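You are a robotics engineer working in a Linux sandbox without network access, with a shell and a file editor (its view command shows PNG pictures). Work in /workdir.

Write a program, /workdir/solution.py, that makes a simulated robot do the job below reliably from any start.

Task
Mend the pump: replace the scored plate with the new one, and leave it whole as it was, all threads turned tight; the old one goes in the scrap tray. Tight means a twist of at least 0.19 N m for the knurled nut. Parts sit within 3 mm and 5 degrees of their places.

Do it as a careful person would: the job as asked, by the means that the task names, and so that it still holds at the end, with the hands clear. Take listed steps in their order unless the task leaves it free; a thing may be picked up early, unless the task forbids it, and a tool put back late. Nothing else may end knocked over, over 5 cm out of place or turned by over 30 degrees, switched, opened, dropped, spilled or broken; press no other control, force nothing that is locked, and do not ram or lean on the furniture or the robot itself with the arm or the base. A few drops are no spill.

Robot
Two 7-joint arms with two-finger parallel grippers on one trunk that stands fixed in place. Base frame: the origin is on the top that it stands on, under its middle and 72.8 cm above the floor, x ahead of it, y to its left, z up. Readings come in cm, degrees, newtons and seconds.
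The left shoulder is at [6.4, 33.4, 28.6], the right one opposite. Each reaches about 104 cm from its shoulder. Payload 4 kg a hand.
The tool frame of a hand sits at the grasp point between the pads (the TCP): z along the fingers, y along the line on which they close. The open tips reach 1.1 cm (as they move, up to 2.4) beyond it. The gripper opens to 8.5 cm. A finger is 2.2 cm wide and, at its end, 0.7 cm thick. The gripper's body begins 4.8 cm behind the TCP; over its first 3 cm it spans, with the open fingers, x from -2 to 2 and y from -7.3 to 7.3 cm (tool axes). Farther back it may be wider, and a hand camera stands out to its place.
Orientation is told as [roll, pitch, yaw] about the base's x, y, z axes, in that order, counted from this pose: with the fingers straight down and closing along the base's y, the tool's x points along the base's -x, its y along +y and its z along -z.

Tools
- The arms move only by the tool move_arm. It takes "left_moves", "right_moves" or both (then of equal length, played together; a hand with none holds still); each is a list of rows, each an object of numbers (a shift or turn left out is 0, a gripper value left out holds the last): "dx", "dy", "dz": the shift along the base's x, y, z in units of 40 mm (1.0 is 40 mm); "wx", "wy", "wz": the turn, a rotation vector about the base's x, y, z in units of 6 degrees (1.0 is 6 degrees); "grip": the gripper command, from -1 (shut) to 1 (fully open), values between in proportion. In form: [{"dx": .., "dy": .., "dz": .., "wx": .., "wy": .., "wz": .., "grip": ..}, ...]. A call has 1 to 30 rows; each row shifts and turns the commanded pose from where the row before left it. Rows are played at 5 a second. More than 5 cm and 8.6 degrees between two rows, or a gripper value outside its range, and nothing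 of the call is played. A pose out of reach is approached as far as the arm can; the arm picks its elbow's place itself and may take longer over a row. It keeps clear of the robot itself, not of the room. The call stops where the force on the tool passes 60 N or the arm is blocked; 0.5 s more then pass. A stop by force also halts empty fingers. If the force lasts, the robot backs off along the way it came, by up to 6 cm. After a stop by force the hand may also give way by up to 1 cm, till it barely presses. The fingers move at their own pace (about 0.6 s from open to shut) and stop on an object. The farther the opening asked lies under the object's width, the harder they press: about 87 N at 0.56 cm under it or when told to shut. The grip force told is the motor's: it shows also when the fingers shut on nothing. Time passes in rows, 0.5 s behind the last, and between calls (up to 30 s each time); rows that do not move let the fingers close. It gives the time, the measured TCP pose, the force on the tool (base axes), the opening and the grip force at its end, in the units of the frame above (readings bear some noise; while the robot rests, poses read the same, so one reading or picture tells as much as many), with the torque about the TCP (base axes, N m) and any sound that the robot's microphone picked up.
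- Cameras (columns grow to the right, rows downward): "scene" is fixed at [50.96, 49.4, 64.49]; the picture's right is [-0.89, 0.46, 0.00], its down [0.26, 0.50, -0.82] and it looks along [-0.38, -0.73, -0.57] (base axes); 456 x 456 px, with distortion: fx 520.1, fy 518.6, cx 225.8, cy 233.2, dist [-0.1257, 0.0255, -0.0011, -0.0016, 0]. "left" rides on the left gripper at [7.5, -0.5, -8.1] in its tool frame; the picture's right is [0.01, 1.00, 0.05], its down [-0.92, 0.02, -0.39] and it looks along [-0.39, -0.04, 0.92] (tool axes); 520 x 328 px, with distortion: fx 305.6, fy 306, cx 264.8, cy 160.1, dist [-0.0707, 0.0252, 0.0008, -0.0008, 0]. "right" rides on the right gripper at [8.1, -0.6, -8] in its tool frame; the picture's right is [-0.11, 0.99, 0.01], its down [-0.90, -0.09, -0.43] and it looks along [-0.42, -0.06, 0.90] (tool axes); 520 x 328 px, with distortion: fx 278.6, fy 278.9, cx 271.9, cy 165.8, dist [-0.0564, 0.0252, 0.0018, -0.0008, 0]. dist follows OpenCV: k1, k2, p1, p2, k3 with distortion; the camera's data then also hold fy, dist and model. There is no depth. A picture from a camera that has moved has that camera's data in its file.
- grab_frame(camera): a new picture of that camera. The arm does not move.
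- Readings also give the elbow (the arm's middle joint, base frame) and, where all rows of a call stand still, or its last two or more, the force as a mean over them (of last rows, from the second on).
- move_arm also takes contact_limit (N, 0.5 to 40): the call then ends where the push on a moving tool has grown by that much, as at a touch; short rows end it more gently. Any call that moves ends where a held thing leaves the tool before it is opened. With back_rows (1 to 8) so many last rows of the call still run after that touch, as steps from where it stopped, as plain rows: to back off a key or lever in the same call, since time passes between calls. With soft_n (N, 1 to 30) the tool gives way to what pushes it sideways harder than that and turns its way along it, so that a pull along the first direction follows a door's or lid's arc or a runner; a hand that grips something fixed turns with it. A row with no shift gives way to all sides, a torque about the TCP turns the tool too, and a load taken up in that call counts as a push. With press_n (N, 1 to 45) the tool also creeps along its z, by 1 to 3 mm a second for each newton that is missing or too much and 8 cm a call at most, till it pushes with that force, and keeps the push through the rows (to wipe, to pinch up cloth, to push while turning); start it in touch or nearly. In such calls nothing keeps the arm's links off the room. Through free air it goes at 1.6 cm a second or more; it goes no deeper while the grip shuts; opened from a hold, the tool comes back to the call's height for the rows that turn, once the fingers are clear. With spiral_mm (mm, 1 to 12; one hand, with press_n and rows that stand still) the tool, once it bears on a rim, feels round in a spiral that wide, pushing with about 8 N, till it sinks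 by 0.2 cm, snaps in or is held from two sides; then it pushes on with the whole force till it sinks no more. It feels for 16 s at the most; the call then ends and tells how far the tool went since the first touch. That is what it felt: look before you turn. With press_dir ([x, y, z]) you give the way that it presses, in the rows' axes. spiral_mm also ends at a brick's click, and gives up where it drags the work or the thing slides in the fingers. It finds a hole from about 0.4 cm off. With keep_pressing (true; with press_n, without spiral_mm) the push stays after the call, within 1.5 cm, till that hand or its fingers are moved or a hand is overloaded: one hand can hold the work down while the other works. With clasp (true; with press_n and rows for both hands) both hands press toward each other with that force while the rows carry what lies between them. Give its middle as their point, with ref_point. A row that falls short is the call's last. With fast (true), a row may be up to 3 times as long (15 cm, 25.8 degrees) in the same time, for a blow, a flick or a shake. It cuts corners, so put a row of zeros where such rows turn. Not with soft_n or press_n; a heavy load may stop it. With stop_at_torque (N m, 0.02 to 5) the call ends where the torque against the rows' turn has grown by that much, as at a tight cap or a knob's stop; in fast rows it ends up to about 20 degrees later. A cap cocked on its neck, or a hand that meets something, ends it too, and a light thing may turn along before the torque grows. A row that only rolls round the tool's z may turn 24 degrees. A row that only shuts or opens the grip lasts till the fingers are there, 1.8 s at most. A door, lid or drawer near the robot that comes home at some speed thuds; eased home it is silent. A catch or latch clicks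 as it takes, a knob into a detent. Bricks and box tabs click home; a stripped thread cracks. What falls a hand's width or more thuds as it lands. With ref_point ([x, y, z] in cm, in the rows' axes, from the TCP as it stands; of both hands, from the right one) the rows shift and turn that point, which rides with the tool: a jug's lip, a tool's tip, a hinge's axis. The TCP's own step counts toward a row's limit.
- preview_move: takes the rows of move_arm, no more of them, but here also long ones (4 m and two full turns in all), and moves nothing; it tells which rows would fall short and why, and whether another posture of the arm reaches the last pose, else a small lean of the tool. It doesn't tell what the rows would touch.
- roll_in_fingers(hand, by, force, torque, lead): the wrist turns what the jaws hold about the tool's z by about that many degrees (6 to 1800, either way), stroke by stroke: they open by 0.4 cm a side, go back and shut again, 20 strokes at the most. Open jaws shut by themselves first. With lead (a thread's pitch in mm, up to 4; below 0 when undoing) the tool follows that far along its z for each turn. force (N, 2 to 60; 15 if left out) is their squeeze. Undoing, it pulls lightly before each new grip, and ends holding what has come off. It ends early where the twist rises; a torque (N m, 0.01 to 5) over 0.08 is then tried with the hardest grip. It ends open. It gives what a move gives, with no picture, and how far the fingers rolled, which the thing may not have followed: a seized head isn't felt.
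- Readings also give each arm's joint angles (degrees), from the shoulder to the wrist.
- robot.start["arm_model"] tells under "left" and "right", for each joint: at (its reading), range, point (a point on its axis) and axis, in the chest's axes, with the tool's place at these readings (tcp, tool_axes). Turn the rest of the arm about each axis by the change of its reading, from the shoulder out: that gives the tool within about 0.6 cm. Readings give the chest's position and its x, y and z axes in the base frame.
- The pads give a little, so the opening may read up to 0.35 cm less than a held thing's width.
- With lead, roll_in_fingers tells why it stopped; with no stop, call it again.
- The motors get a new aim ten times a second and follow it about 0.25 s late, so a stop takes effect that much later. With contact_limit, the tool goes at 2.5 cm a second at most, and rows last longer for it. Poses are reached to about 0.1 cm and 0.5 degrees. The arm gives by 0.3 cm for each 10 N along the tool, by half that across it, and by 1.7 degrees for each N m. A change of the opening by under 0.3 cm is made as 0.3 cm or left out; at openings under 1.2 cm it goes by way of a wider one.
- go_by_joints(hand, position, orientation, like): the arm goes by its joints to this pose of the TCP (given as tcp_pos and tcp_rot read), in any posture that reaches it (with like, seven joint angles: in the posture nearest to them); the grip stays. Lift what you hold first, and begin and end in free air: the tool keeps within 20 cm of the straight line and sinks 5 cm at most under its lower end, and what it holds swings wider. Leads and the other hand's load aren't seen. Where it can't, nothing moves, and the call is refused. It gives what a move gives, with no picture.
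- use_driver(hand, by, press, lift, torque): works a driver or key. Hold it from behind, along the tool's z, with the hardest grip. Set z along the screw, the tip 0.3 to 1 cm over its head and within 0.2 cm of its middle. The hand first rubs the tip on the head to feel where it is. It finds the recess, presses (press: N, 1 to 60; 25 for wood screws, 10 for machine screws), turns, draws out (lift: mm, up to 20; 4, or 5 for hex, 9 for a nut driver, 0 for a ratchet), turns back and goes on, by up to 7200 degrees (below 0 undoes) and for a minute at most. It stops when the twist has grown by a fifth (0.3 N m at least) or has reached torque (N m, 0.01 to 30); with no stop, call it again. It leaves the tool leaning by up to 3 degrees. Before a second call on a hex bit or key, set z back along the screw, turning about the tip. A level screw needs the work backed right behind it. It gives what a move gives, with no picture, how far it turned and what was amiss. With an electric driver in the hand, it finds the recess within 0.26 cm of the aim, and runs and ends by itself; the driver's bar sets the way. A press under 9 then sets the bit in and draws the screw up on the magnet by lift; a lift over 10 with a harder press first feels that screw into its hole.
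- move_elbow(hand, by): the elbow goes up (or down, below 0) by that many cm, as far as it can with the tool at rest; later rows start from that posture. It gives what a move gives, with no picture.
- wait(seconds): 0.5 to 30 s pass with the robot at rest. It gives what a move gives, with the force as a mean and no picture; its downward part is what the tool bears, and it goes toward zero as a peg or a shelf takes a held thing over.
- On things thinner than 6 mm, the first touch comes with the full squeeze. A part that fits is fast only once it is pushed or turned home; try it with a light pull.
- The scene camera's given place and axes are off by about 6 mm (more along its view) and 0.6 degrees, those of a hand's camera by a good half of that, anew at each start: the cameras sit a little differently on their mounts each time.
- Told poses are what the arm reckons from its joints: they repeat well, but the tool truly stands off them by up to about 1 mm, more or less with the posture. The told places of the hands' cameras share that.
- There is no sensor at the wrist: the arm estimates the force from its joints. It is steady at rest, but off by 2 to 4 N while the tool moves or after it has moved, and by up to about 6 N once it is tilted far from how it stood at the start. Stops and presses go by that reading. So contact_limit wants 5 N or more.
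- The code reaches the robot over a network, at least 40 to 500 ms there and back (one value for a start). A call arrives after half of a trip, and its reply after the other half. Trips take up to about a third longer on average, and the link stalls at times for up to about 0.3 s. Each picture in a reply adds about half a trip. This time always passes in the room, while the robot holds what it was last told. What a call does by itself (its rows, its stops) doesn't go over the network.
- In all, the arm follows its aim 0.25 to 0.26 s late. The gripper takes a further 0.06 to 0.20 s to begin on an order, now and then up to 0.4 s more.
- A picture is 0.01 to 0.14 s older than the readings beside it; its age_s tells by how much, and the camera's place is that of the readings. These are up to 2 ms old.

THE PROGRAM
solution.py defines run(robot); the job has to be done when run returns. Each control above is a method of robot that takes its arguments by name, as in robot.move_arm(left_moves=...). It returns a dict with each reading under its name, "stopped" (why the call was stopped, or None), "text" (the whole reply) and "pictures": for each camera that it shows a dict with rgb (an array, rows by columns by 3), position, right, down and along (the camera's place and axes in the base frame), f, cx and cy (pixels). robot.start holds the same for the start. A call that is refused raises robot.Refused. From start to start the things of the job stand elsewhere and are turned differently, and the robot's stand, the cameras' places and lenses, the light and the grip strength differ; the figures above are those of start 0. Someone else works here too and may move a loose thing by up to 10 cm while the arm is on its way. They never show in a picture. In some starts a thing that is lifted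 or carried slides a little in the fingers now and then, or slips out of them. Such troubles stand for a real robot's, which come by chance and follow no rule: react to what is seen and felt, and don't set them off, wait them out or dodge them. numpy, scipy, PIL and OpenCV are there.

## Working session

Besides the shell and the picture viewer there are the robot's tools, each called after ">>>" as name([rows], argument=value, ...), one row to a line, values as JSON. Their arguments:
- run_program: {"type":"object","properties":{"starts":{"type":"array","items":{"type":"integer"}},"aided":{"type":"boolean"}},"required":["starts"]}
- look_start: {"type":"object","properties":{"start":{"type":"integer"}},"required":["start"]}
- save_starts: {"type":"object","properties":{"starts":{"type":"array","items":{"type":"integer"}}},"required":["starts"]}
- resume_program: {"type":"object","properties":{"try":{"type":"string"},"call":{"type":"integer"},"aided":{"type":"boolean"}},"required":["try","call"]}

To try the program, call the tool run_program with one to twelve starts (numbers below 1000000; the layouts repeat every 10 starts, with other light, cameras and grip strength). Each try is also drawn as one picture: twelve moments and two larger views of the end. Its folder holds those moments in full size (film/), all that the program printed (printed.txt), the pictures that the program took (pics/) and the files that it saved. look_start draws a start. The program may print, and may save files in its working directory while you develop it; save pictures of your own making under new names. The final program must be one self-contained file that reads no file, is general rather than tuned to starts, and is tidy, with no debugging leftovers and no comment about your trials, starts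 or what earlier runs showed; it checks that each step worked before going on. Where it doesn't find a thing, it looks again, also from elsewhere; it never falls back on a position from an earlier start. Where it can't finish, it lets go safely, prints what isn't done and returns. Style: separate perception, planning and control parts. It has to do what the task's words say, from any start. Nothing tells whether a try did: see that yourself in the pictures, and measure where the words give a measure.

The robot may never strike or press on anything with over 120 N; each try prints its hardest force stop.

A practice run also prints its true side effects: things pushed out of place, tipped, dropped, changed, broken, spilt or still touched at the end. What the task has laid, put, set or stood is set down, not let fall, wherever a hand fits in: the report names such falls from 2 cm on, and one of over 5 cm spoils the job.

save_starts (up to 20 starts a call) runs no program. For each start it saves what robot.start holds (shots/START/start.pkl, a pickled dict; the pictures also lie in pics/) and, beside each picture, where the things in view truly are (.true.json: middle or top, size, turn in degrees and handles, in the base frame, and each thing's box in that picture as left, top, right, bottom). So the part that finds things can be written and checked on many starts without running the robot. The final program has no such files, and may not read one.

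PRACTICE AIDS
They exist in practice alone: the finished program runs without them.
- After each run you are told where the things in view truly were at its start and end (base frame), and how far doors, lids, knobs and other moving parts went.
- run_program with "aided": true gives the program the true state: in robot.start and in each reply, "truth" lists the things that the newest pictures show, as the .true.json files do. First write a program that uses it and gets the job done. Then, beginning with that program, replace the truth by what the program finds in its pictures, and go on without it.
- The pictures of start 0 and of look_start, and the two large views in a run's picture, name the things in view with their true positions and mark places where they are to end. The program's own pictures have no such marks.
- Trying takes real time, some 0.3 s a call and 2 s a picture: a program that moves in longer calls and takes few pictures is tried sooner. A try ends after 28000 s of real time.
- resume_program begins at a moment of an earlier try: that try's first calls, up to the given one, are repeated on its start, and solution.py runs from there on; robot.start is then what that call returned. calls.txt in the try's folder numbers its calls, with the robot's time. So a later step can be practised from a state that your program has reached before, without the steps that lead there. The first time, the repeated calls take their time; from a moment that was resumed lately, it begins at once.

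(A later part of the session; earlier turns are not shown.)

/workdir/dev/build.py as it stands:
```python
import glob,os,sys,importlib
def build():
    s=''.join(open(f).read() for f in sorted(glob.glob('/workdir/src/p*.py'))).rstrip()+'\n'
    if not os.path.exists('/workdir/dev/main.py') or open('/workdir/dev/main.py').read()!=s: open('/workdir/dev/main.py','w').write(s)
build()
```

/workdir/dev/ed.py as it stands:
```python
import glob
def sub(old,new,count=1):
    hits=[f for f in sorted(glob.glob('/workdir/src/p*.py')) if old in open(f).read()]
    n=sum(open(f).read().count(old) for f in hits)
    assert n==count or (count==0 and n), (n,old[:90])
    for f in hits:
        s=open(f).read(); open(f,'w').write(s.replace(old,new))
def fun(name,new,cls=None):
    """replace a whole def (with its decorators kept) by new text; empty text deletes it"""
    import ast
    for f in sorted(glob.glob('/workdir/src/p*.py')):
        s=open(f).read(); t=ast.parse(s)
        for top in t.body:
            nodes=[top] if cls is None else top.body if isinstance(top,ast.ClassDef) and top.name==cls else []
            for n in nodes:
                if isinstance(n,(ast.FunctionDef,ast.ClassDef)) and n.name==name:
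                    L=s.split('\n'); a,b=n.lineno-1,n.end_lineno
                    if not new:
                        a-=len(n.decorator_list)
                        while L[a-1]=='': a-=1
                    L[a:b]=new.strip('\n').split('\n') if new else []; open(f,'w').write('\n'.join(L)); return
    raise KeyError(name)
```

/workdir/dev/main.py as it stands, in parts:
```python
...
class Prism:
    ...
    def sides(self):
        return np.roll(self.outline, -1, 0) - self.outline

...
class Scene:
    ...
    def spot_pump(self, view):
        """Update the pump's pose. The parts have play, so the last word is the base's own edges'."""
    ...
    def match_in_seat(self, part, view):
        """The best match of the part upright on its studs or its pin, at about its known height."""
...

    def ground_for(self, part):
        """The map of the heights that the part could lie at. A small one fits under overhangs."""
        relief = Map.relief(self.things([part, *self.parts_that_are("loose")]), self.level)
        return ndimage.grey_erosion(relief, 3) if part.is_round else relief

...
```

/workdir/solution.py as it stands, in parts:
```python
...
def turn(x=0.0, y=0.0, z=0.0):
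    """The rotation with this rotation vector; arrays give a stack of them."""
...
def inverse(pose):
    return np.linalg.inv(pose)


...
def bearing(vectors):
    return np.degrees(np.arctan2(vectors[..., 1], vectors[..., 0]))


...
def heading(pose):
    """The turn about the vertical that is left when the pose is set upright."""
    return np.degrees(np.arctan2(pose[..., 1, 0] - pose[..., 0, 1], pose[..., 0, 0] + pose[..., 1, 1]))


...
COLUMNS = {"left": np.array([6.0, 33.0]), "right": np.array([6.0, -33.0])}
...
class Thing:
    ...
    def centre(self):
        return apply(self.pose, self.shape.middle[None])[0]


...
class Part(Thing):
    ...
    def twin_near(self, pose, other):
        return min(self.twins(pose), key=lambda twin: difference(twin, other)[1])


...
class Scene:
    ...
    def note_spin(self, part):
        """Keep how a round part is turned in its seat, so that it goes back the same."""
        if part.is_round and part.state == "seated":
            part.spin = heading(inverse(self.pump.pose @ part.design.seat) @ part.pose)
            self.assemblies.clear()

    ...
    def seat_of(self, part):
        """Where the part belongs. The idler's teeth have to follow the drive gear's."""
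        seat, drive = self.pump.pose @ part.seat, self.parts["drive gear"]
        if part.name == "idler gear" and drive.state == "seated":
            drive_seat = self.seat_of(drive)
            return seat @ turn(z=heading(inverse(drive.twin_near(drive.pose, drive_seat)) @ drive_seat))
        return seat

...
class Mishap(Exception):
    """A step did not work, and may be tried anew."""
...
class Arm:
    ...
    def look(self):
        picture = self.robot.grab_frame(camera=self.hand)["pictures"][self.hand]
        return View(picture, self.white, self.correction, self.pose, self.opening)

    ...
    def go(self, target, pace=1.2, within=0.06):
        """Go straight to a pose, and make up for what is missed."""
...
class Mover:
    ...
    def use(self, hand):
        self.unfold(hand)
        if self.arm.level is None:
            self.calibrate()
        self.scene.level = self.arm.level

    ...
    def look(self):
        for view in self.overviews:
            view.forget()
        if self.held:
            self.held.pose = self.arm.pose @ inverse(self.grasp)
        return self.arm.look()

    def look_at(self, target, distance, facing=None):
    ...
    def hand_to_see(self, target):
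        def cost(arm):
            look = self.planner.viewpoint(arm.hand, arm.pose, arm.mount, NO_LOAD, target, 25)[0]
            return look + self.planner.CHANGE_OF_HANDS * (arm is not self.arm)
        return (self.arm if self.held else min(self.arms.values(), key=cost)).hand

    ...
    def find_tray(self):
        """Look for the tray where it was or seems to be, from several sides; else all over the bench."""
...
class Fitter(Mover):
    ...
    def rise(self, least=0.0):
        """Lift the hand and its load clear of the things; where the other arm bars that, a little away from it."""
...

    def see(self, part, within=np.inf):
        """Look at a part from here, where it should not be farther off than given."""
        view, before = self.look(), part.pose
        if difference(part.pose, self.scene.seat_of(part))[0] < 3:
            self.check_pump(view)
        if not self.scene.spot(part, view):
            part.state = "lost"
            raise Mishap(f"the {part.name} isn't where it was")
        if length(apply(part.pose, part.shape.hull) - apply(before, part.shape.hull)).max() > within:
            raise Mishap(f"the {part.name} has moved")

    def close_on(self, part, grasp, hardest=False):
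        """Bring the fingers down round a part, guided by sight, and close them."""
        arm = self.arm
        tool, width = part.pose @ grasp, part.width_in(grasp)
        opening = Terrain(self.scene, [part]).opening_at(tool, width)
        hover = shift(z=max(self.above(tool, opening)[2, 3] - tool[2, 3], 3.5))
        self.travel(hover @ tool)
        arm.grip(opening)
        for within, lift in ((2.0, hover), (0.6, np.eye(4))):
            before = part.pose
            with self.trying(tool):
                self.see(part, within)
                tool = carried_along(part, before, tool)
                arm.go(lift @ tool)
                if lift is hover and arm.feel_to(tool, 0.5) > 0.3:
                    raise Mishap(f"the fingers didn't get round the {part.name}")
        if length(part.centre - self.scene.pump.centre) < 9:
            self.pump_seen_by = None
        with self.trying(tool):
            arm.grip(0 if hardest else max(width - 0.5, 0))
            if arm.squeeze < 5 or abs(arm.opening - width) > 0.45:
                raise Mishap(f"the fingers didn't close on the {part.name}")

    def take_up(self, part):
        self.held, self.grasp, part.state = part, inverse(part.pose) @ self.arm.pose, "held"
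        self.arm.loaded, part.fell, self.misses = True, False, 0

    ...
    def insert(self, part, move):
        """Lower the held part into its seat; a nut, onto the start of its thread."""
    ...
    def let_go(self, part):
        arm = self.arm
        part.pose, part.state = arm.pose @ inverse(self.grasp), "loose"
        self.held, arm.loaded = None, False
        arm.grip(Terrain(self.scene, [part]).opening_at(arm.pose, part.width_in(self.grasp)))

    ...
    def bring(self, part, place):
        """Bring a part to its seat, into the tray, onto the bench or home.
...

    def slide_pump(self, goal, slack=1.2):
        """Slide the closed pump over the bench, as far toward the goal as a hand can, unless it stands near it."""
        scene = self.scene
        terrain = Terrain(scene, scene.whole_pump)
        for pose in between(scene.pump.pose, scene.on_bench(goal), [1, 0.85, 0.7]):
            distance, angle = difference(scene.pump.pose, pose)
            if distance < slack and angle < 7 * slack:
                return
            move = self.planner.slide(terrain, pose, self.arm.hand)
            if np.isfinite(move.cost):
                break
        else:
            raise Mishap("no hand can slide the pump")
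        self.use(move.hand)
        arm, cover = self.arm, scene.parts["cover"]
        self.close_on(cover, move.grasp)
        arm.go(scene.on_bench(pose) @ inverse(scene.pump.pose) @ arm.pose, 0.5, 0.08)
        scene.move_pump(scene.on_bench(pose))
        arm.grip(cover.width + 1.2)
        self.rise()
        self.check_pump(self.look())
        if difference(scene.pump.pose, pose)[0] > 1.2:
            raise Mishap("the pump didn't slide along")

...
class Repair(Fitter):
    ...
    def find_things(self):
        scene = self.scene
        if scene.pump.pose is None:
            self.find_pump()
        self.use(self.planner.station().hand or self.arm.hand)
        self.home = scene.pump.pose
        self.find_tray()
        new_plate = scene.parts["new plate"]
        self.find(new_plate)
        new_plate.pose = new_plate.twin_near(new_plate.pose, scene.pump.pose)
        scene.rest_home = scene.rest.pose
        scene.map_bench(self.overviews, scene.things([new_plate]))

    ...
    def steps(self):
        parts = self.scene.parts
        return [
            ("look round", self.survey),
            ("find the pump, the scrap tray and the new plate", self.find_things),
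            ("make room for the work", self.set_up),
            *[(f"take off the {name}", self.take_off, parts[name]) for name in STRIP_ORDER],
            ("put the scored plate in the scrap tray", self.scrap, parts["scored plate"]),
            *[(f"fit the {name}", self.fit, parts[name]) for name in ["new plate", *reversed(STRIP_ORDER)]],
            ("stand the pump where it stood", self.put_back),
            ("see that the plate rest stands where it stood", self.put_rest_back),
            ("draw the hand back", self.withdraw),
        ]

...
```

```bash
cd /workdir/dev; cat > /tmp/e.py <<'EOF'
import sys; sys.path.insert(0,'/workdir/dev')
from ed import *
sub('''        """Keep how a round part is turned in its seat, so that it goes back the same."""
        if part.is_round and part.state == "seated":
''','''        """Keep how a round part is turned in its seat at first, so that it goes back the same."""
        if part.is_round and part.state == "seated" and not part.spin:
''')
sub('''    def see(self, part, within=np.inf):
        """Look at a part from here, where it should not be farther off than given."""
        view, before = self.look(), part.pose
''','''    def see(self, part, within=np.inf, view=None):
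        """Look at a part from here, where it should not be farther off than given."""
        view, before = view or self.look(), part.pose
''')
sub('''    def close_on(self, part, grasp, hardest=False):
''','''    def see_spin(self, part):
        """Look at a round part in its seat from three sides, and believe the middle one of the spins that it shows."""
        self.use(self.hand_to_see(part.centre))
        pump, poses = self.scene.pump, []
        for facing in bearing(part.centre[:2] - COLUMNS[self.arm.hand]) + np.array([-80, 0, 80]):
            self.see(part, view=self.look_at(part.centre, 19, facing))
            poses.append(inverse(pump.pose) @ part.pose)
        part.pose = pump.pose @ sorted(poses, key=lambda pose: heading(inverse(poses[0]) @ pose))[1]

    def close_on(self, part, grasp, hardest=False):
''')
sub('''    def slide_pump(self, goal, slack=1.2):
''','''    def turn_back(self, part):
        """Turn a round part that is free in its seat till it stands as it stood at first."""
        for slack in (2.5, 3, 4, 5):
            self.bring(part, "seat")
            self.see_spin(part)
            angle = heading(inverse(part.pose) @ part.twin_near(self.scene.seat_of(part), part.pose))
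            if part.state == "seated" and abs(angle) < slack:
                return
            move = self.planner.move(part, "seat", self.arm.hand)
            if not np.isfinite(move.cost):
                break
            self.use(move.hand)
            self.close_on(part, move.grasp)
            self.take_up(part)
            self.arm.go(part.pose @ turn(z=angle) @ self.grasp)
            self.let_go(part)
            self.rise(3.5)
        raise Mishap(f"the {part.name} isn't turned as it was")

    def slide_pump(self, goal, slack=1.2):
''')
sub('''        self.home = scene.pump.pose
        self.find_tray()
''','''        self.home = scene.pump.pose
        self.see_spin(scene.parts["coupling"])
        scene.note_spin(scene.parts["coupling"])
        self.find_tray()
''')
sub('''            ("draw the hand back", self.withdraw),
''','''            ("see that the coupling is turned as it was", self.turn_back, parts["coupling"]),
            ("draw the hand back", self.withdraw),
''')
EOF
python /tmp/e.py && python build.py && grep -n "class View" -A30 ../src/p2_see.py | head -60
cat > solution_spin.py <<'EOF'
import sys; sys.path.insert(0,'/workdir/dev'); import shim
import numpy as np
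def steps(s,L):
    c=s.scene.parts['coupling']; a=np.random.default_rng().choice([-20,-9,9,20])
    def upset():
        c.spin+=a; s.scene.assemblies.clear(); print('UPSET',a)
    def reset():
        c.spin-=a; s.scene.assemblies.clear()
    return L[:3]+[('upset',upset),('t',s.turn_back,c),('reset',reset)]+L[-4:]
def run(robot): shim.run(robot,most=10,steps=steps)
EOF
cp solution_spin.py ../solution.py
```

```text
38:class View:
39-    """One picture with its camera. A hand's view also knows what its fingers cover."""
40-
41-    def __init__(self, picture, white=None, correction=np.eye(4), tool=None, opening=0.0):
42-        self.picture, self.white = picture, white
43-        axes = np.column_stack([picture[key] for key in ("right", "down", "along")])
44-        self.told_pose = frame(axes, picture["position"])
45-        self.pose = self.told_pose @ correction
46-        self.clear = np.zeros(picture["rgb"].shape[:2], np.uint8)
47-        self.clear[3:-3, 3:-3] = 1
48-        if tool is not None:
49-            for piece in finger_pieces(opening):
50-                self.blot(self.clear, apply(tool, piece), 9)
51-
52-    def blot(self, mask, corners, border):
53-        """Clear the mask where a convex body shows."""
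54-        outline = cv2.convexHull(self.project(corners).astype(np.int32))
55-        cv2.fillConvexPoly(mask, outline, 0)
56-        cv2.polylines(mask, [outline], True, 0, border)
57-
58-    @property
59-    def eye(self):
60-        return self.pose[:3, 3]
61-
62-    def eye_in(self, pose):
63-        return (self.eye - pose[:3, 3]) @ pose[:3, :3]
64-
65-    def forget(self):
66-        """Free the memory of what has been worked out from the picture."""
67-        for name in ("image", "gradients", "colours", "to_edges"):
68-            vars(self).pop(name, None)
```

```bash
cd /workdir/dev; cat > /tmp/e.py <<'EOF'
import sys; sys.path.insert(0,'/workdir/dev')
from ed import *
sub('''            self.let_go(part)
            self.rise(3.5)
        raise Mishap(f"the {part.name} isn't turned as it was")
''','''            self.let_go(part)
            self.rise(3.5)
            self.see(part)
        raise Mishap(f"the {part.name} isn't turned as it was")
''')
EOF
python /tmp/e.py && python build.py; cat ../solution.py
```

```text
import sys; sys.path.insert(0,'/workdir/dev'); import shim
import numpy as np
def steps(s,L):
    c=s.scene.parts['coupling']; a=np.random.default_rng().choice([-20,-9,9,20])
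    def upset():
        c.spin+=a; s.scene.assemblies.clear(); print('UPSET',a)
    def reset():
        c.spin-=a; s.scene.assemblies.clear()
    return L[:3]+[('upset',upset),('t',s.turn_back,c),('reset',reset)]+L[-4:]
def run(robot): shim.run(robot,most=10,steps=steps)
```

>>> run_program(starts=[500,501,502,503,504,505,506,507,508,509], aided=true)

```text
start 500: the program ran to its end; ended at 429 s after 193 calls; force stops 0; side effects: none; picture: runs/038_start500/film.png
truly, at the start (base frame, cm): new plate middle [12.1, 4.7, 1.0], turned 94.0 degrees; gear case middle [20.1, -22.8, 4.2], turned 94.0 degrees; idler gear middle [20.0, -21.4, 5.1], turned 112.0 degrees; seal plate middle [20.1, -22.8, 5.3], turned 94.0 degrees; pump cover middle [20.1, -22.8, 6.2], turned 94.0 degrees; shaft coupling middle [20.2, -24.3, 8.4], turned 94.0 degrees; knurled nut middle [20.5, -28.8, 7.7], turned 158.0 degrees; knurled nut middle [19.7, -16.9, 7.7], turned -59.0 degrees; scored plate middle [20.1, -22.8, 3.1], turned 94.0 degrees; scrap tray top [3.8, -57.4, -0.5], turned 59.0 degrees; pump base middle [20.1, -22.8, 3.7], turned 94.0 degrees
truly, at the end (base frame, cm): new plate middle [12.1, 4.7, 1.0], turned 94.0 degrees; gear case middle [20.1, -22.8, 4.2], turned 94.0 degrees; drive gear middle [20.2, -24.3, 6.3], turned 94.0 degrees; idler gear middle [20.0, -21.4, 5.1], turned 112.0 degrees; seal plate middle [20.1, -22.8, 5.3], turned 94.0 degrees; pump cover middle [20.1, -22.8, 6.2], turned 94.0 degrees; shaft coupling middle [20.2, -24.2, 8.4], turned 93.0 degrees; knurled nut middle [20.5, -28.8, 7.7], turned 158.0 degrees; knurled nut middle [19.7, -16.9, 7.7], turned -59.0 degrees; scored plate middle [20.1, -22.8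, 3.1], turned 94.0 degrees; scrap tray top [3.8, -57.4, -0.5], turned 59.0 degrees

start 501: the program ran to its end; ended at 329 s after 157 calls; force stops 0; side effects: none; picture: runs/038_start501/film.png
truly, at the start (base frame, cm): new plate middle [9.8, 15.9, 0.5], turned 100.0 degrees; gear case middle [21.8, -10.3, 4.0], turned 102.0 degrees; seal plate middle [21.8, -10.3, 5.1], turned 102.0 degrees; pump cover middle [21.8, -10.3, 5.9], turned 102.0 degrees; shaft coupling middle [22.1, -11.7, 8.0], turned 102.0 degrees; knurled nut middle [23.0, -15.8, 7.4], turned -57.0 degrees; knurled nut middle [20.6, -4.8, 7.4], turned 8.0 degrees; scored plate middle [21.8, -10.3, 2.9], turned 102.0 degrees; scrap tray top [22.1, -34.8, -0.4], turned 90.0 degrees; scrap tray middle [22.1, -34.8, 1.0], turned 90.0 degrees; pump base middle [21.8, -10.3, 3.5], turned 102.0 degrees
truly, at the end (base frame, cm): new plate middle [9.8, 15.9, 0.5], turned 100.0 degrees; gear case middle [21.8, -10.3, 4.0], turned 102.0 degrees; drive gear middle [22.2, -11.7, 6.0], turned 102.0 degrees; idler gear middle [21.5, -8.9, 4.8], turned 120.0 degrees; seal plate middle [21.8, -10.3, 5.1], turned 102.0 degrees; pump cover middle [21.8, -10.3, 5.9], turned 102.0 degrees; shaft coupling middle [22.2, -11.7, 8.0], turned 101.0 degrees; knurled nut middle [23.0, -15.8, 7.4], turned -57.0 degrees; knurled nut middle [20.6, -4.8, 7.4], turned 8.0 degrees; scored plate middle [21.8, -10.3, 2.9], turned 102.0 degrees; scrap tray top [22.1, -34.8, -0.4], turned 90.0 degrees

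start 502: the program ran to its end; ended at 384 s after 200 calls; force stops 0; side effects: none; picture: runs/038_start502/film.png
truly, at the start (base frame, cm): new plate middle [39.9, -49.8, 0.9], turned -53.0 degrees; gear case middle [18.0, -31.3, 4.1], turned -52.0 degrees; seal plate middle [18.0, -31.3, 5.1], turned -52.0 degrees; pump cover middle [18.0, -31.3, 6.0], turned -52.0 degrees; shaft coupling middle [17.2, -30.2, 8.1], turned -52.0 degrees; knurled nut middle [14.6, -26.9, 7.3], turned -52.0 degrees; knurled nut middle [21.4, -35.7, 7.4], turned 108.0 degrees; scored plate middle [18.0, -31.3, 3.1], turned -52.0 degrees; scrap tray top [14.6, 4.2, -0.2], turned -48.0 degrees; plate rest middle [36.7, -42.9, 0.2], turned -102.0 degrees; pump leaflet middle [50.2, -18.2, 12.4], turned -60.0 degrees; pump base middle [18.0, -31.3, 3.6], turned -52.0 degrees
truly, at the end (base frame, cm): new plate middle [39.9, -49.8, 0.9], turned -53.0 degrees; gear case middle [18.1, -31.3, 4.1], turned -52.0 degrees; drive gear middle [17.3, -30.2, 6.1], turned -51.0 degrees; idler gear middle [18.9, -32.4, 4.9], turned -34.0 degrees; seal plate middle [18.1, -31.3, 5.1], turned -52.0 degrees; pump cover middle [18.1, -31.3, 6.0], turned -52.0 degrees; shaft coupling middle [17.3, -30.2, 8.1], turned -52.0 degrees; knurled nut middle [14.7, -27.0, 7.3], turned -51.0 degrees; knurled nut middle [21.5, -35.7, 7.4], turned 108.0 degrees; scored plate middle [18.1, -31.3, 3.1], turned -52.0 degrees; scrap tray top [14.6, 4.2, -0.2], turned -48.0 degrees

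start 503: the program ran to its end; ended at 494 s after 229 calls; force stops 0; side effects: none; picture: runs/038_start503/film.png
truly, at the start (base frame, cm): new plate middle [5.5, 12.5, 0.0], turned -144.0 degrees; gear case middle [22.5, 35.7, 4.5], turned -139.0 degrees; seal plate middle [22.5, 35.7, 5.5], turned -139.0 degrees; pump cover middle [22.5, 35.7, 6.4], turned -139.0 degrees; shaft coupling middle [23.6, 36.6, 8.5], turned -139.0 degrees; knurled nut middle [26.8, 39.4, 7.7], turned -139.0 degrees; knurled nut middle [18.2, 32.0, 7.8], turned 84.0 degrees; scored plate middle [22.5, 35.7, 3.4], turned -139.0 degrees; scrap tray top [43.4, 62.0, 0.1], turned -110.0 degrees; scrap tray middle [43.4, 62.0, 1.4], turned -110.0 degrees; pump leaflet middle [46.0, 16.5, 13.9], turned -148.0 degrees; pump base middle [22.5, 35.7, 4.0], turned -139.0 degrees
truly, at the end (base frame, cm): new plate middle [5.5, 12.5, 0.0], turned -144.0 degrees; gear case middle [22.7, 35.7, 4.5], turned -139.0 degrees; drive gear middle [23.8, 36.6, 6.5], turned -139.0 degrees; seal plate middle [22.7, 35.7, 5.5], turned -139.0 degrees; pump cover middle [22.7, 35.7, 6.4], turned -139.0 degrees; shaft coupling middle [23.8, 36.6, 8.5], turned -140.0 degrees; knurled nut middle [26.9, 39.4, 7.7], turned -139.0 degrees; knurled nut middle [18.4, 32.0, 7.8], turned 84.0 degrees; scored plate middle [22.7, 35.7, 3.4], turned -139.0 degrees; scrap tray top [43.4, 62.0, 0.1], turned -110.0 degrees; pump leaflet middle [46.0, 16.5, 13.9], turned -148.0 degrees

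start 504: the program ran to its end; ended at 300 s after 157 calls; force stops 0; side effects: none; picture: runs/038_start504/film.png
truly, at the start (base frame, cm): new plate middle [7.1, 12.2, 0.9], turned 101.0 degrees; gear case middle [18.8, -14.0, 4.4], turned 102.0 degrees; seal plate middle [18.8, -14.0, 5.5], turned 102.0 degrees; pump cover middle [18.8, -14.0, 6.3], turned 102.0 degrees; shaft coupling middle [19.1, -15.4, 8.5], turned 102.0 degrees; knurled nut middle [20.0, -19.6, 7.7], turned -137.0 degrees; knurled nut middle [17.6, -8.3, 7.8], turned 52.0 degrees; scored plate middle [18.8, -14.0, 3.3], turned 102.0 degrees; scrap tray middle [22.3, -39.4, 1.2], turned 109.0 degrees
truly, at the end (base frame, cm): new plate middle [7.1, 12.2, 0.9], turned 101.0 degrees; gear case middle [18.8, -14.0, 4.4], turned 102.0 degrees; drive gear middle [19.1, -15.4, 6.4], turned 102.0 degrees; idler gear middle [18.5, -12.5, 5.2], turned 120.0 degrees; seal plate middle [18.8, -14.0, 5.5], turned 102.0 degrees; pump cover middle [18.8, -14.0, 6.3], turned 102.0 degrees; shaft coupling middle [19.1, -15.4, 8.5], turned 101.0 degrees; knurled nut middle [20.0, -19.6, 7.7], turned -137.0 degrees; knurled nut middle [17.6, -8.3, 7.8], turned 52.0 degrees; scored plate middle [18.8, -14.0, 3.3], turned 102.0 degrees; scrap tray top [22.3, -39.4, -0.1], turned 109.0 degrees

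start 505: the program ran to its end; ended at 298 s after 167 calls; force stops 0; side effects: none; picture: runs/038_start505/film.png
truly, at the start (base frame, cm): new plate middle [7.4, 16.2, 0.7], turned 82.0 degrees; gear case middle [10.9, -12.4, 4.4], turned 85.0 degrees; idler gear middle [11.1, -11.0, 5.2], turned 103.0 degrees; pump cover middle [10.9, -12.4, 6.2], turned 85.0 degrees; shaft coupling middle [10.8, -13.8, 8.3], turned 85.0 degrees; knurled nut middle [10.5, -18.0, 7.7], turned -93.0 degrees; knurled nut middle [11.4, -6.8, 7.5], turned 85.0 degrees; scrap tray top [20.9, -40.1, 0.0], turned 86.0 degrees; scrap tray middle [20.9, -40.1, 1.3], turned 86.0 degrees; pump base middle [10.9, -12.4, 3.9], turned 85.0 degrees
truly, at the end (base frame, cm): new plate middle [7.4, 16.2, 0.7], turned 82.0 degrees; gear case middle [10.9, -12.4, 4.4], turned 85.0 degrees; drive gear middle [10.8, -13.8, 6.3], turned 85.0 degrees; idler gear middle [11.1, -11.0, 5.2], turned 103.0 degrees; seal plate middle [10.9, -12.4, 5.4], turned 85.0 degrees; pump cover middle [10.9, -12.4, 6.2], turned 85.0 degrees; shaft coupling middle [10.8, -13.8, 8.3], turned 87.0 degrees; knurled nut middle [10.5, -18.0, 7.7], turned -93.0 degrees; knurled nut middle [11.4, -6.8, 7.5], turned 85.0 degrees; scored plate middle [10.9, -12.4, 3.3], turned 85.0 degrees; scrap tray top [20.9, -40.1, 0.0], turned 86.0 degrees

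start 506: the program ran to its end; ended at 399 s after 187 calls; force stops 0; side effects: none; picture: runs/038_start506/film.png
truly, at the start (base frame, cm): new plate middle [20.2, -44.6, 1.7], turned -81.0 degrees; gear case middle [11.2, -17.5, 4.8], turned -83.0 degrees; seal plate middle [11.2, -17.5, 5.9], turned -83.0 degrees; pump cover middle [11.2, -17.5, 6.7], turned -83.0 degrees; shaft coupling middle [11.1, -16.1, 8.9], turned -83.0 degrees; knurled nut middle [10.6, -11.8, 8.1], turned -83.0 degrees; knurled nut middle [11.9, -23.2, 8.2], turned 125.0 degrees; scored plate middle [11.2, -17.5, 3.7], turned -83.0 degrees; scrap tray top [17.1, 8.7, 0.3], turned -103.0 degrees; pump leaflet middle [47.5, -25.4, 13.9], turned -85.0 degrees; plate rest middle [19.4, -47.8, 0.8], turned -140.0 degrees
truly, at the end (base frame, cm): new plate middle [20.2, -44.6, 1.7], turned -81.0 degrees; gear case middle [11.3, -17.5, 4.8], turned -83.0 degrees; drive gear middle [11.2, -16.1, 6.8], turned -83.0 degrees; idler gear middle [11.5, -18.9, 5.6], turned -65.0 degrees; seal plate middle [11.3, -17.5, 5.9], turned -83.0 degrees; pump cover middle [11.3, -17.5, 6.7], turned -83.0 degrees; shaft coupling middle [11.2, -16.1, 8.9], turned -83.0 degrees; knurled nut middle [10.6, -11.9, 8.1], turned -83.0 degrees; knurled nut middle [12.0, -23.2, 8.2], turned 125.0 degrees; scored plate middle [11.3, -17.5, 3.7], turned -83.0 degrees; scrap tray top [17.1, 8.7, 0.3], turned -103.0 degrees; scrap tray middle [17.1, 8.7, 1.6], turned -103.0 degrees

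start 507: the program ran to its end; ended at 335 s after 199 calls; force stops 0; side effects: none; picture: runs/038_start507/film.png
truly, at the start (base frame, cm): new plate middle [12.8, 11.5, 1.5], turned 81.0 degrees; gear case middle [14.9, -17.1, 4.9], turned 82.0 degrees; seal plate middle [14.9, -17.1, 5.9], turned 82.0 degrees; pump cover middle [14.9, -17.1, 6.8], turned 82.0 degrees; shaft coupling middle [14.7, -18.6, 9.1], turned 82.0 degrees; knurled nut middle [14.1, -23.0, 8.5], turned 178.0 degrees; knurled nut middle [15.7, -11.3, 8.3], turned -108.0 degrees; scored plate middle [14.9, -17.1, 3.7], turned 82.0 degrees; scrap tray top [25.4, -47.1, 0.2], turned 96.0 degrees; scrap tray middle [25.4, -47.1, 1.6], turned 96.0 degrees
truly, at the end (base frame, cm): new plate middle [12.8, 11.5, 1.5], turned 81.0 degrees; gear case middle [14.7, -17.2, 4.9], turned 83.0 degrees; drive gear middle [14.5, -18.7, 6.9], turned 83.0 degrees; idler gear middle [14.9, -15.7, 5.7], turned 101.0 degrees; seal plate middle [14.7, -17.2, 5.9], turned 83.0 degrees; pump cover middle [14.7, -17.2, 6.8], turned 83.0 degrees; shaft coupling middle [14.5, -18.7, 9.1], turned 83.0 degrees; knurled nut middle [14.0, -23.1, 8.5], turned 179.0 degrees; knurled nut middle [15.5, -11.3, 8.3], turned -107.0 degrees; scored plate middle [14.7, -17.2, 3.7], turned 83.0 degrees; scrap tray top [25.4, -47.1, 0.2], turned 96.0 degrees

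start 508: the program ran to its end; ended at 331 s after 154 calls; force stops 0; side effects: none; picture: runs/038_start508/film.png
truly, at the start (base frame, cm): new plate middle [10.6, 3.9, 0.0], turned 99.0 degrees; gear case middle [21.5, -22.6, 4.4], turned 100.0 degrees; idler gear middle [21.3, -21.1, 5.3], turned 118.0 degrees; pump cover middle [21.5, -22.6, 6.4], turned 100.0 degrees; shaft coupling middle [21.8, -24.1, 8.6], turned 100.0 degrees; knurled nut middle [22.6, -28.4, 7.9], turned 70.0 degrees; knurled nut middle [20.5, -16.8, 8.0], turned 102.0 degrees; scrap tray middle [18.8, -56.5, 1.3], turned 83.0 degrees; pump base middle [21.5, -22.6, 3.9], turned 100.0 degrees
truly, at the end (base frame, cm): new plate middle [10.6, 3.9, 0.0], turned 99.0 degrees; gear case middle [21.5, -22.6, 4.4], turned 100.0 degrees; drive gear middle [21.7, -24.1, 6.5], turned 100.0 degrees; idler gear middle [21.3, -21.1, 5.3], turned 118.0 degrees; seal plate middle [21.5, -22.6, 5.5], turned 100.0 degrees; pump cover middle [21.5, -22.6, 6.4], turned 100.0 degrees; shaft coupling middle [21.7, -24.1, 8.6], turned 99.0 degrees; knurled nut middle [22.6, -28.4, 7.9], turned 70.0 degrees; knurled nut middle [20.5, -16.8, 8.0], turned 102.0 degrees; scored plate middle [21.5, -22.6, 3.3], turned 100.0 degrees; scrap tray top [18.8, -56.5, -0.2], turned 83.0 degrees

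start 509: the program ran to its end; ended at 265 s after 147 calls; force stops 0; side effects: none; picture: runs/038_start509/film.png
truly, at the start (base frame, cm): new plate middle [18.4, -22.6, 0.7], turned -95.0 degrees; gear case middle [14.2, 5.7, 3.9], turned -94.0 degrees; idler gear middle [14.1, 4.3, 4.7], turned -76.0 degrees; seal plate middle [14.2, 5.7, 4.9], turned -94.0 degrees; pump cover middle [14.2, 5.7, 5.7], turned -94.0 degrees; shaft coupling middle [14.3, 7.1, 7.8], turned -94.0 degrees; knurled nut middle [14.6, 11.3, 7.3], turned -163.0 degrees; knurled nut middle [13.9, 0.1, 7.1], turned 105.0 degrees; scored plate middle [14.2, 5.7, 2.8], turned -94.0 degrees; scrap tray top [24.6, 28.8, -0.5], turned -69.0 degrees; pump leaflet middle [44.0, -8.9, 11.8], turned -107.0 degrees; scrap tray middle [24.6, 28.8, 0.9], turned -69.0 degrees; pump base middle [14.2, 5.7, 3.4], turned -94.0 degrees; plate rest middle [17.4, -19.6, -0.2], turned -126.0 degrees
truly, at the end (base frame, cm): new plate middle [18.4, -22.6, 0.7], turned -95.0 degrees; gear case middle [14.2, 5.7, 3.9], turned -94.0 degrees; drive gear middle [14.4, 7.1, 5.8], turned -94.0 degrees; idler gear middle [14.1, 4.3, 4.7], turned -76.0 degrees; seal plate middle [14.2, 5.7, 4.9], turned -94.0 degrees; pump cover middle [14.2, 5.7, 5.7], turned -94.0 degrees; shaft coupling middle [14.3, 7.1, 7.8], turned -94.0 degrees; knurled nut middle [14.6, 11.3, 7.3], turned -163.0 degrees; knurled nut middle [13.9, 0.1, 7.1], turned 105.0 degrees; scored plate middle [14.2, 5.7, 2.8], turned -94.0 degrees; scrap tray top [24.6, 28.8, -0.5], turned -69.0 degrees; pump leaflet middle [44.0, -8.9, 11.8], turned -107.0 degrees
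```

```bash
cd /workdir; for s in 500 501 502 503 504 505 506 507 508 509; do echo "== $s"; grep -E "UPSET|MISHAP|STEP.*turn_back|spot coupling|close_on coupling|END|Trace" runs/038_start$s/log.txt | awk '/spot coupling/{for(i=1;i<=NF;i++) if($i=="yaw") printf "%s ", $(i+1); next} /close_on/{printf "[C] "; next} /STEP/{printf "| "; next} {printf "<%s> ", $0}'; echo; done
```

```text
== 500
-0.5 -0.1 0.3 <UPSET 20> | -0.6 -0.6 0.3 [C] -0.3 0.3 -1.4 -0.8 2.0 -1.8 | 0.8 -0.9 1.6 [C] -1.2 0.0 0.9 -0.5 -1.0 0.4 <END t=428 real=440> 
== 501
-0.3 0.3 -0.1 <UPSET -20> | 0.0 -0.1 0.4 [C] 0.0 -0.2 -0.3 0.5 -0.0 0.8 | 1.3 -0.1 0.6 [C] -0.9 -2.0 -0.0 0.4 0.4 0.0 <END t=329 real=378> 
== 502
-1.6 -1.2 -1.2 <UPSET -9> | 0.7 -0.8 1.6 [C] 0.0 -0.1 0.6 -1.1 -1.2 -1.0 | -1.0 0.0 1.3 [C] -0.3 -1.4 -0.5 -0.8 -1.3 -1.2 <END t=384 real=511> 
== 503
-0.3 -1.6 -0.7 <UPSET 9> | 1.1 -1.9 -0.7 [C] -1.9 0.6 -1.4 -1.0 -0.9 -1.1 | -1.1 -0.6 -0.4 [C] -0.3 -1.7 -1.4 0.5 0.9 0.7 <END t=494 real=610> 
== 504
-0.6 -0.2 -1.3 <UPSET 9> | -1.3 -1.1 1.9 [C] -0.4 2.4 0.8 0.1 -0.7 -1.0 | 1.2 0.8 -0.8 [C] 2.0 1.4 -0.5 1.3 1.1 -1.2 <END t=300 real=342> 
== 505
-0.1 4.8 -0.7 <UPSET 20> | -0.7 3.5 -0.1 [C] -0.4 1.1 0.6 -0.3 -0.3 -0.3 | -0.8 -1.4 -1.2 [C] 2.8 2.1 0.2 -1.6 -2.2 -0.9 <END t=298 real=342> 
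== 506
-1.1 -0.5 -1.1 <UPSET 20> | -0.9 -0.2 -0.8 [C] -1.0 -0.2 0.0 -0.7 -1.1 -1.3 | -1.1 0.9 -0.7 [C] -0.7 -1.3 -1.6 -1.4 -1.4 0.4 <END t=399 real=459> 
== 507
-0.0 0.1 0.1 <UPSET -20> | 1.4 -0.5 -0.2 [C] -0.3 -1.0 -0.3 -0.1 -0.9 0.2 | 0.5 -0.4 0.3 [C] -0.1 3.4 -0.7 -0.4 -0.2 -0.0 <END t=335 real=454> 
== 508
-0.0 -0.9 -0.0 <UPSET 20> | -0.2 -0.2 -0.0 [C] 0.6 1.8 -0.1 0.2 2.6 0.7 | 1.3 1.9 -0.5 [C] 1.6 2.3 1.2 0.8 0.4 -0.1 <END t=331 real=386> 
== 509
-0.2 -1.0 -0.1 <UPSET -20> | -0.6 1.2 0.1 [C] -0.6 -0.9 0.9 0.4 -0.7 1.0 | 0.5 -1.6 0.5 [C] 0.6 -0.1 -0.8 0.0 -0.4 -0.8 <END t=265 real=335> 
```

```bash
cd /workdir/dev; cat > /tmp/e.py <<'EOF'
import sys; sys.path.insert(0,'/workdir/dev')
from ed import *
sub('''    def see(self, part, within=np.inf, view=None):
        """Look at a part from here, where it should not be farther off than given."""
        view, before = view or self.look(), part.pose
''','''    def see(self, part, within=np.inf):
        """Look at a part from here, where it should not be farther off than given."""
        view, before = self.look(), part.pose
''')
fun('see_spin','''
    def see_spin(self, part):
        """Look at a round part in its seat from three sides. Tells the middle one of the spins that it shows."""
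        self.use(self.hand_to_see(part.centre))
        facings = bearing(part.centre[:2] - COLUMNS[self.arm.hand]) + np.array([-80, 0, 80])
        spin = np.median([self.scene.spin_of(part, self.look_at(part.centre, 19, facing)) for facing in facings])
        part.pose = self.scene.seat_of(part) @ turn(z=spin)
        return spin
''','Fitter')
fun('turn_back','''
    def turn_back(self, part):
        """Turn a round part that is free in its seat till it stands as it stood at first."""
        for slack in (2.5, 3, 4, 5):
            self.bring(part, "seat")
            spin = self.see_spin(part)
            if abs(spin) < slack:
                return
            move = self.planner.move(part, "seat", self.arm.hand)
            if not np.isfinite(move.cost):
                break
            self.use(move.hand)
            self.close_on(part, move.grasp)
            self.take_up(part)
            self.arm.go(part.pose @ turn(z=-spin) @ self.grasp)
            self.let_go(part)
            self.rise(3.5)
            self.see(part)
        raise Mishap(f"the {part.name} isn't turned as it was")
''','Fitter')
sub('''    def ground_for(self, part):
''','''    def spin_of(self, part, view):
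        """By how much a round part is turned from how it belongs in its seat."""
        self.spot_pump(view)
        seat = self.seat_of(part)
        return heading(inverse(seat) @ part.twin_near(self.match_in_seat(part, view).pose, seat))

    def ground_for(self, part):
''')
EOF
python /tmp/e.py && python build.py; cd ..; cp dev/main.py solution.py; diff /tmp/solution_037.py solution.py; python -m pyflakes solution.py 2>/dev/null; awk 'length>126' solution.py | wc -l; cp solution.py /tmp/solution_039.py; cp -r src /tmp/src_039
```

```text
1022,1023c1022,1023
<         """Keep how a round part is turned in its seat, so that it goes back the same."""
<         if part.is_round and part.state == "seated":
---
>         """Keep how a round part is turned in its seat at first, so that it goes back the same."""
>         if part.is_round and part.state == "seated" and not part.spin:
1146a1147,1152
>     def spin_of(self, part, view):
>         """By how much a round part is turned from how it belongs in its seat."""
>         self.spot_pump(view)
>         seat = self.seat_of(part)
>         return heading(inverse(seat) @ part.twin_near(self.match_in_seat(part, view).pose, seat))
> 
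2275a2282,2289
>     def see_spin(self, part):
>         """Look at a round part in its seat from three sides. Tells the middle one of the spins that it shows."""
>         self.use(self.hand_to_see(part.centre))
>         facings = bearing(part.centre[:2] - COLUMNS[self.arm.hand]) + np.array([-80, 0, 80])
>         spin = np.median([self.scene.spin_of(part, self.look_at(part.centre, 19, facing)) for facing in facings])
>         part.pose = self.scene.seat_of(part) @ turn(z=spin)
>         return spin
> 
2431a2446,2464
>     def turn_back(self, part):
>         """Turn a round part that is free in its seat till it stands as it stood at first."""
>         for slack in (2.5, 3, 4, 5):
>             self.bring(part, "seat")
>             spin = self.see_spin(part)
>             if abs(spin) < slack:
>                 return
>             move = self.planner.move(part, "seat", self.arm.hand)
>             if not np.isfinite(move.cost):
>                 break
>             self.use(move.hand)
>             self.close_on(part, move.grasp)
>             self.take_up(part)
>             self.arm.go(part.pose @ turn(z=-spin) @ self.grasp)
>             self.let_go(part)
>             self.rise(3.5)
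>             self.see(part)
>         raise Mishap(f"the {part.name} isn't turned as it was")
> 
2627a2661,2662
>         self.see_spin(scene.parts["coupling"])
>         scene.note_spin(scene.parts["coupling"])
2701a2737
>             ("see that the coupling is turned as it was", self.turn_back, parts["coupling"]),
0
```

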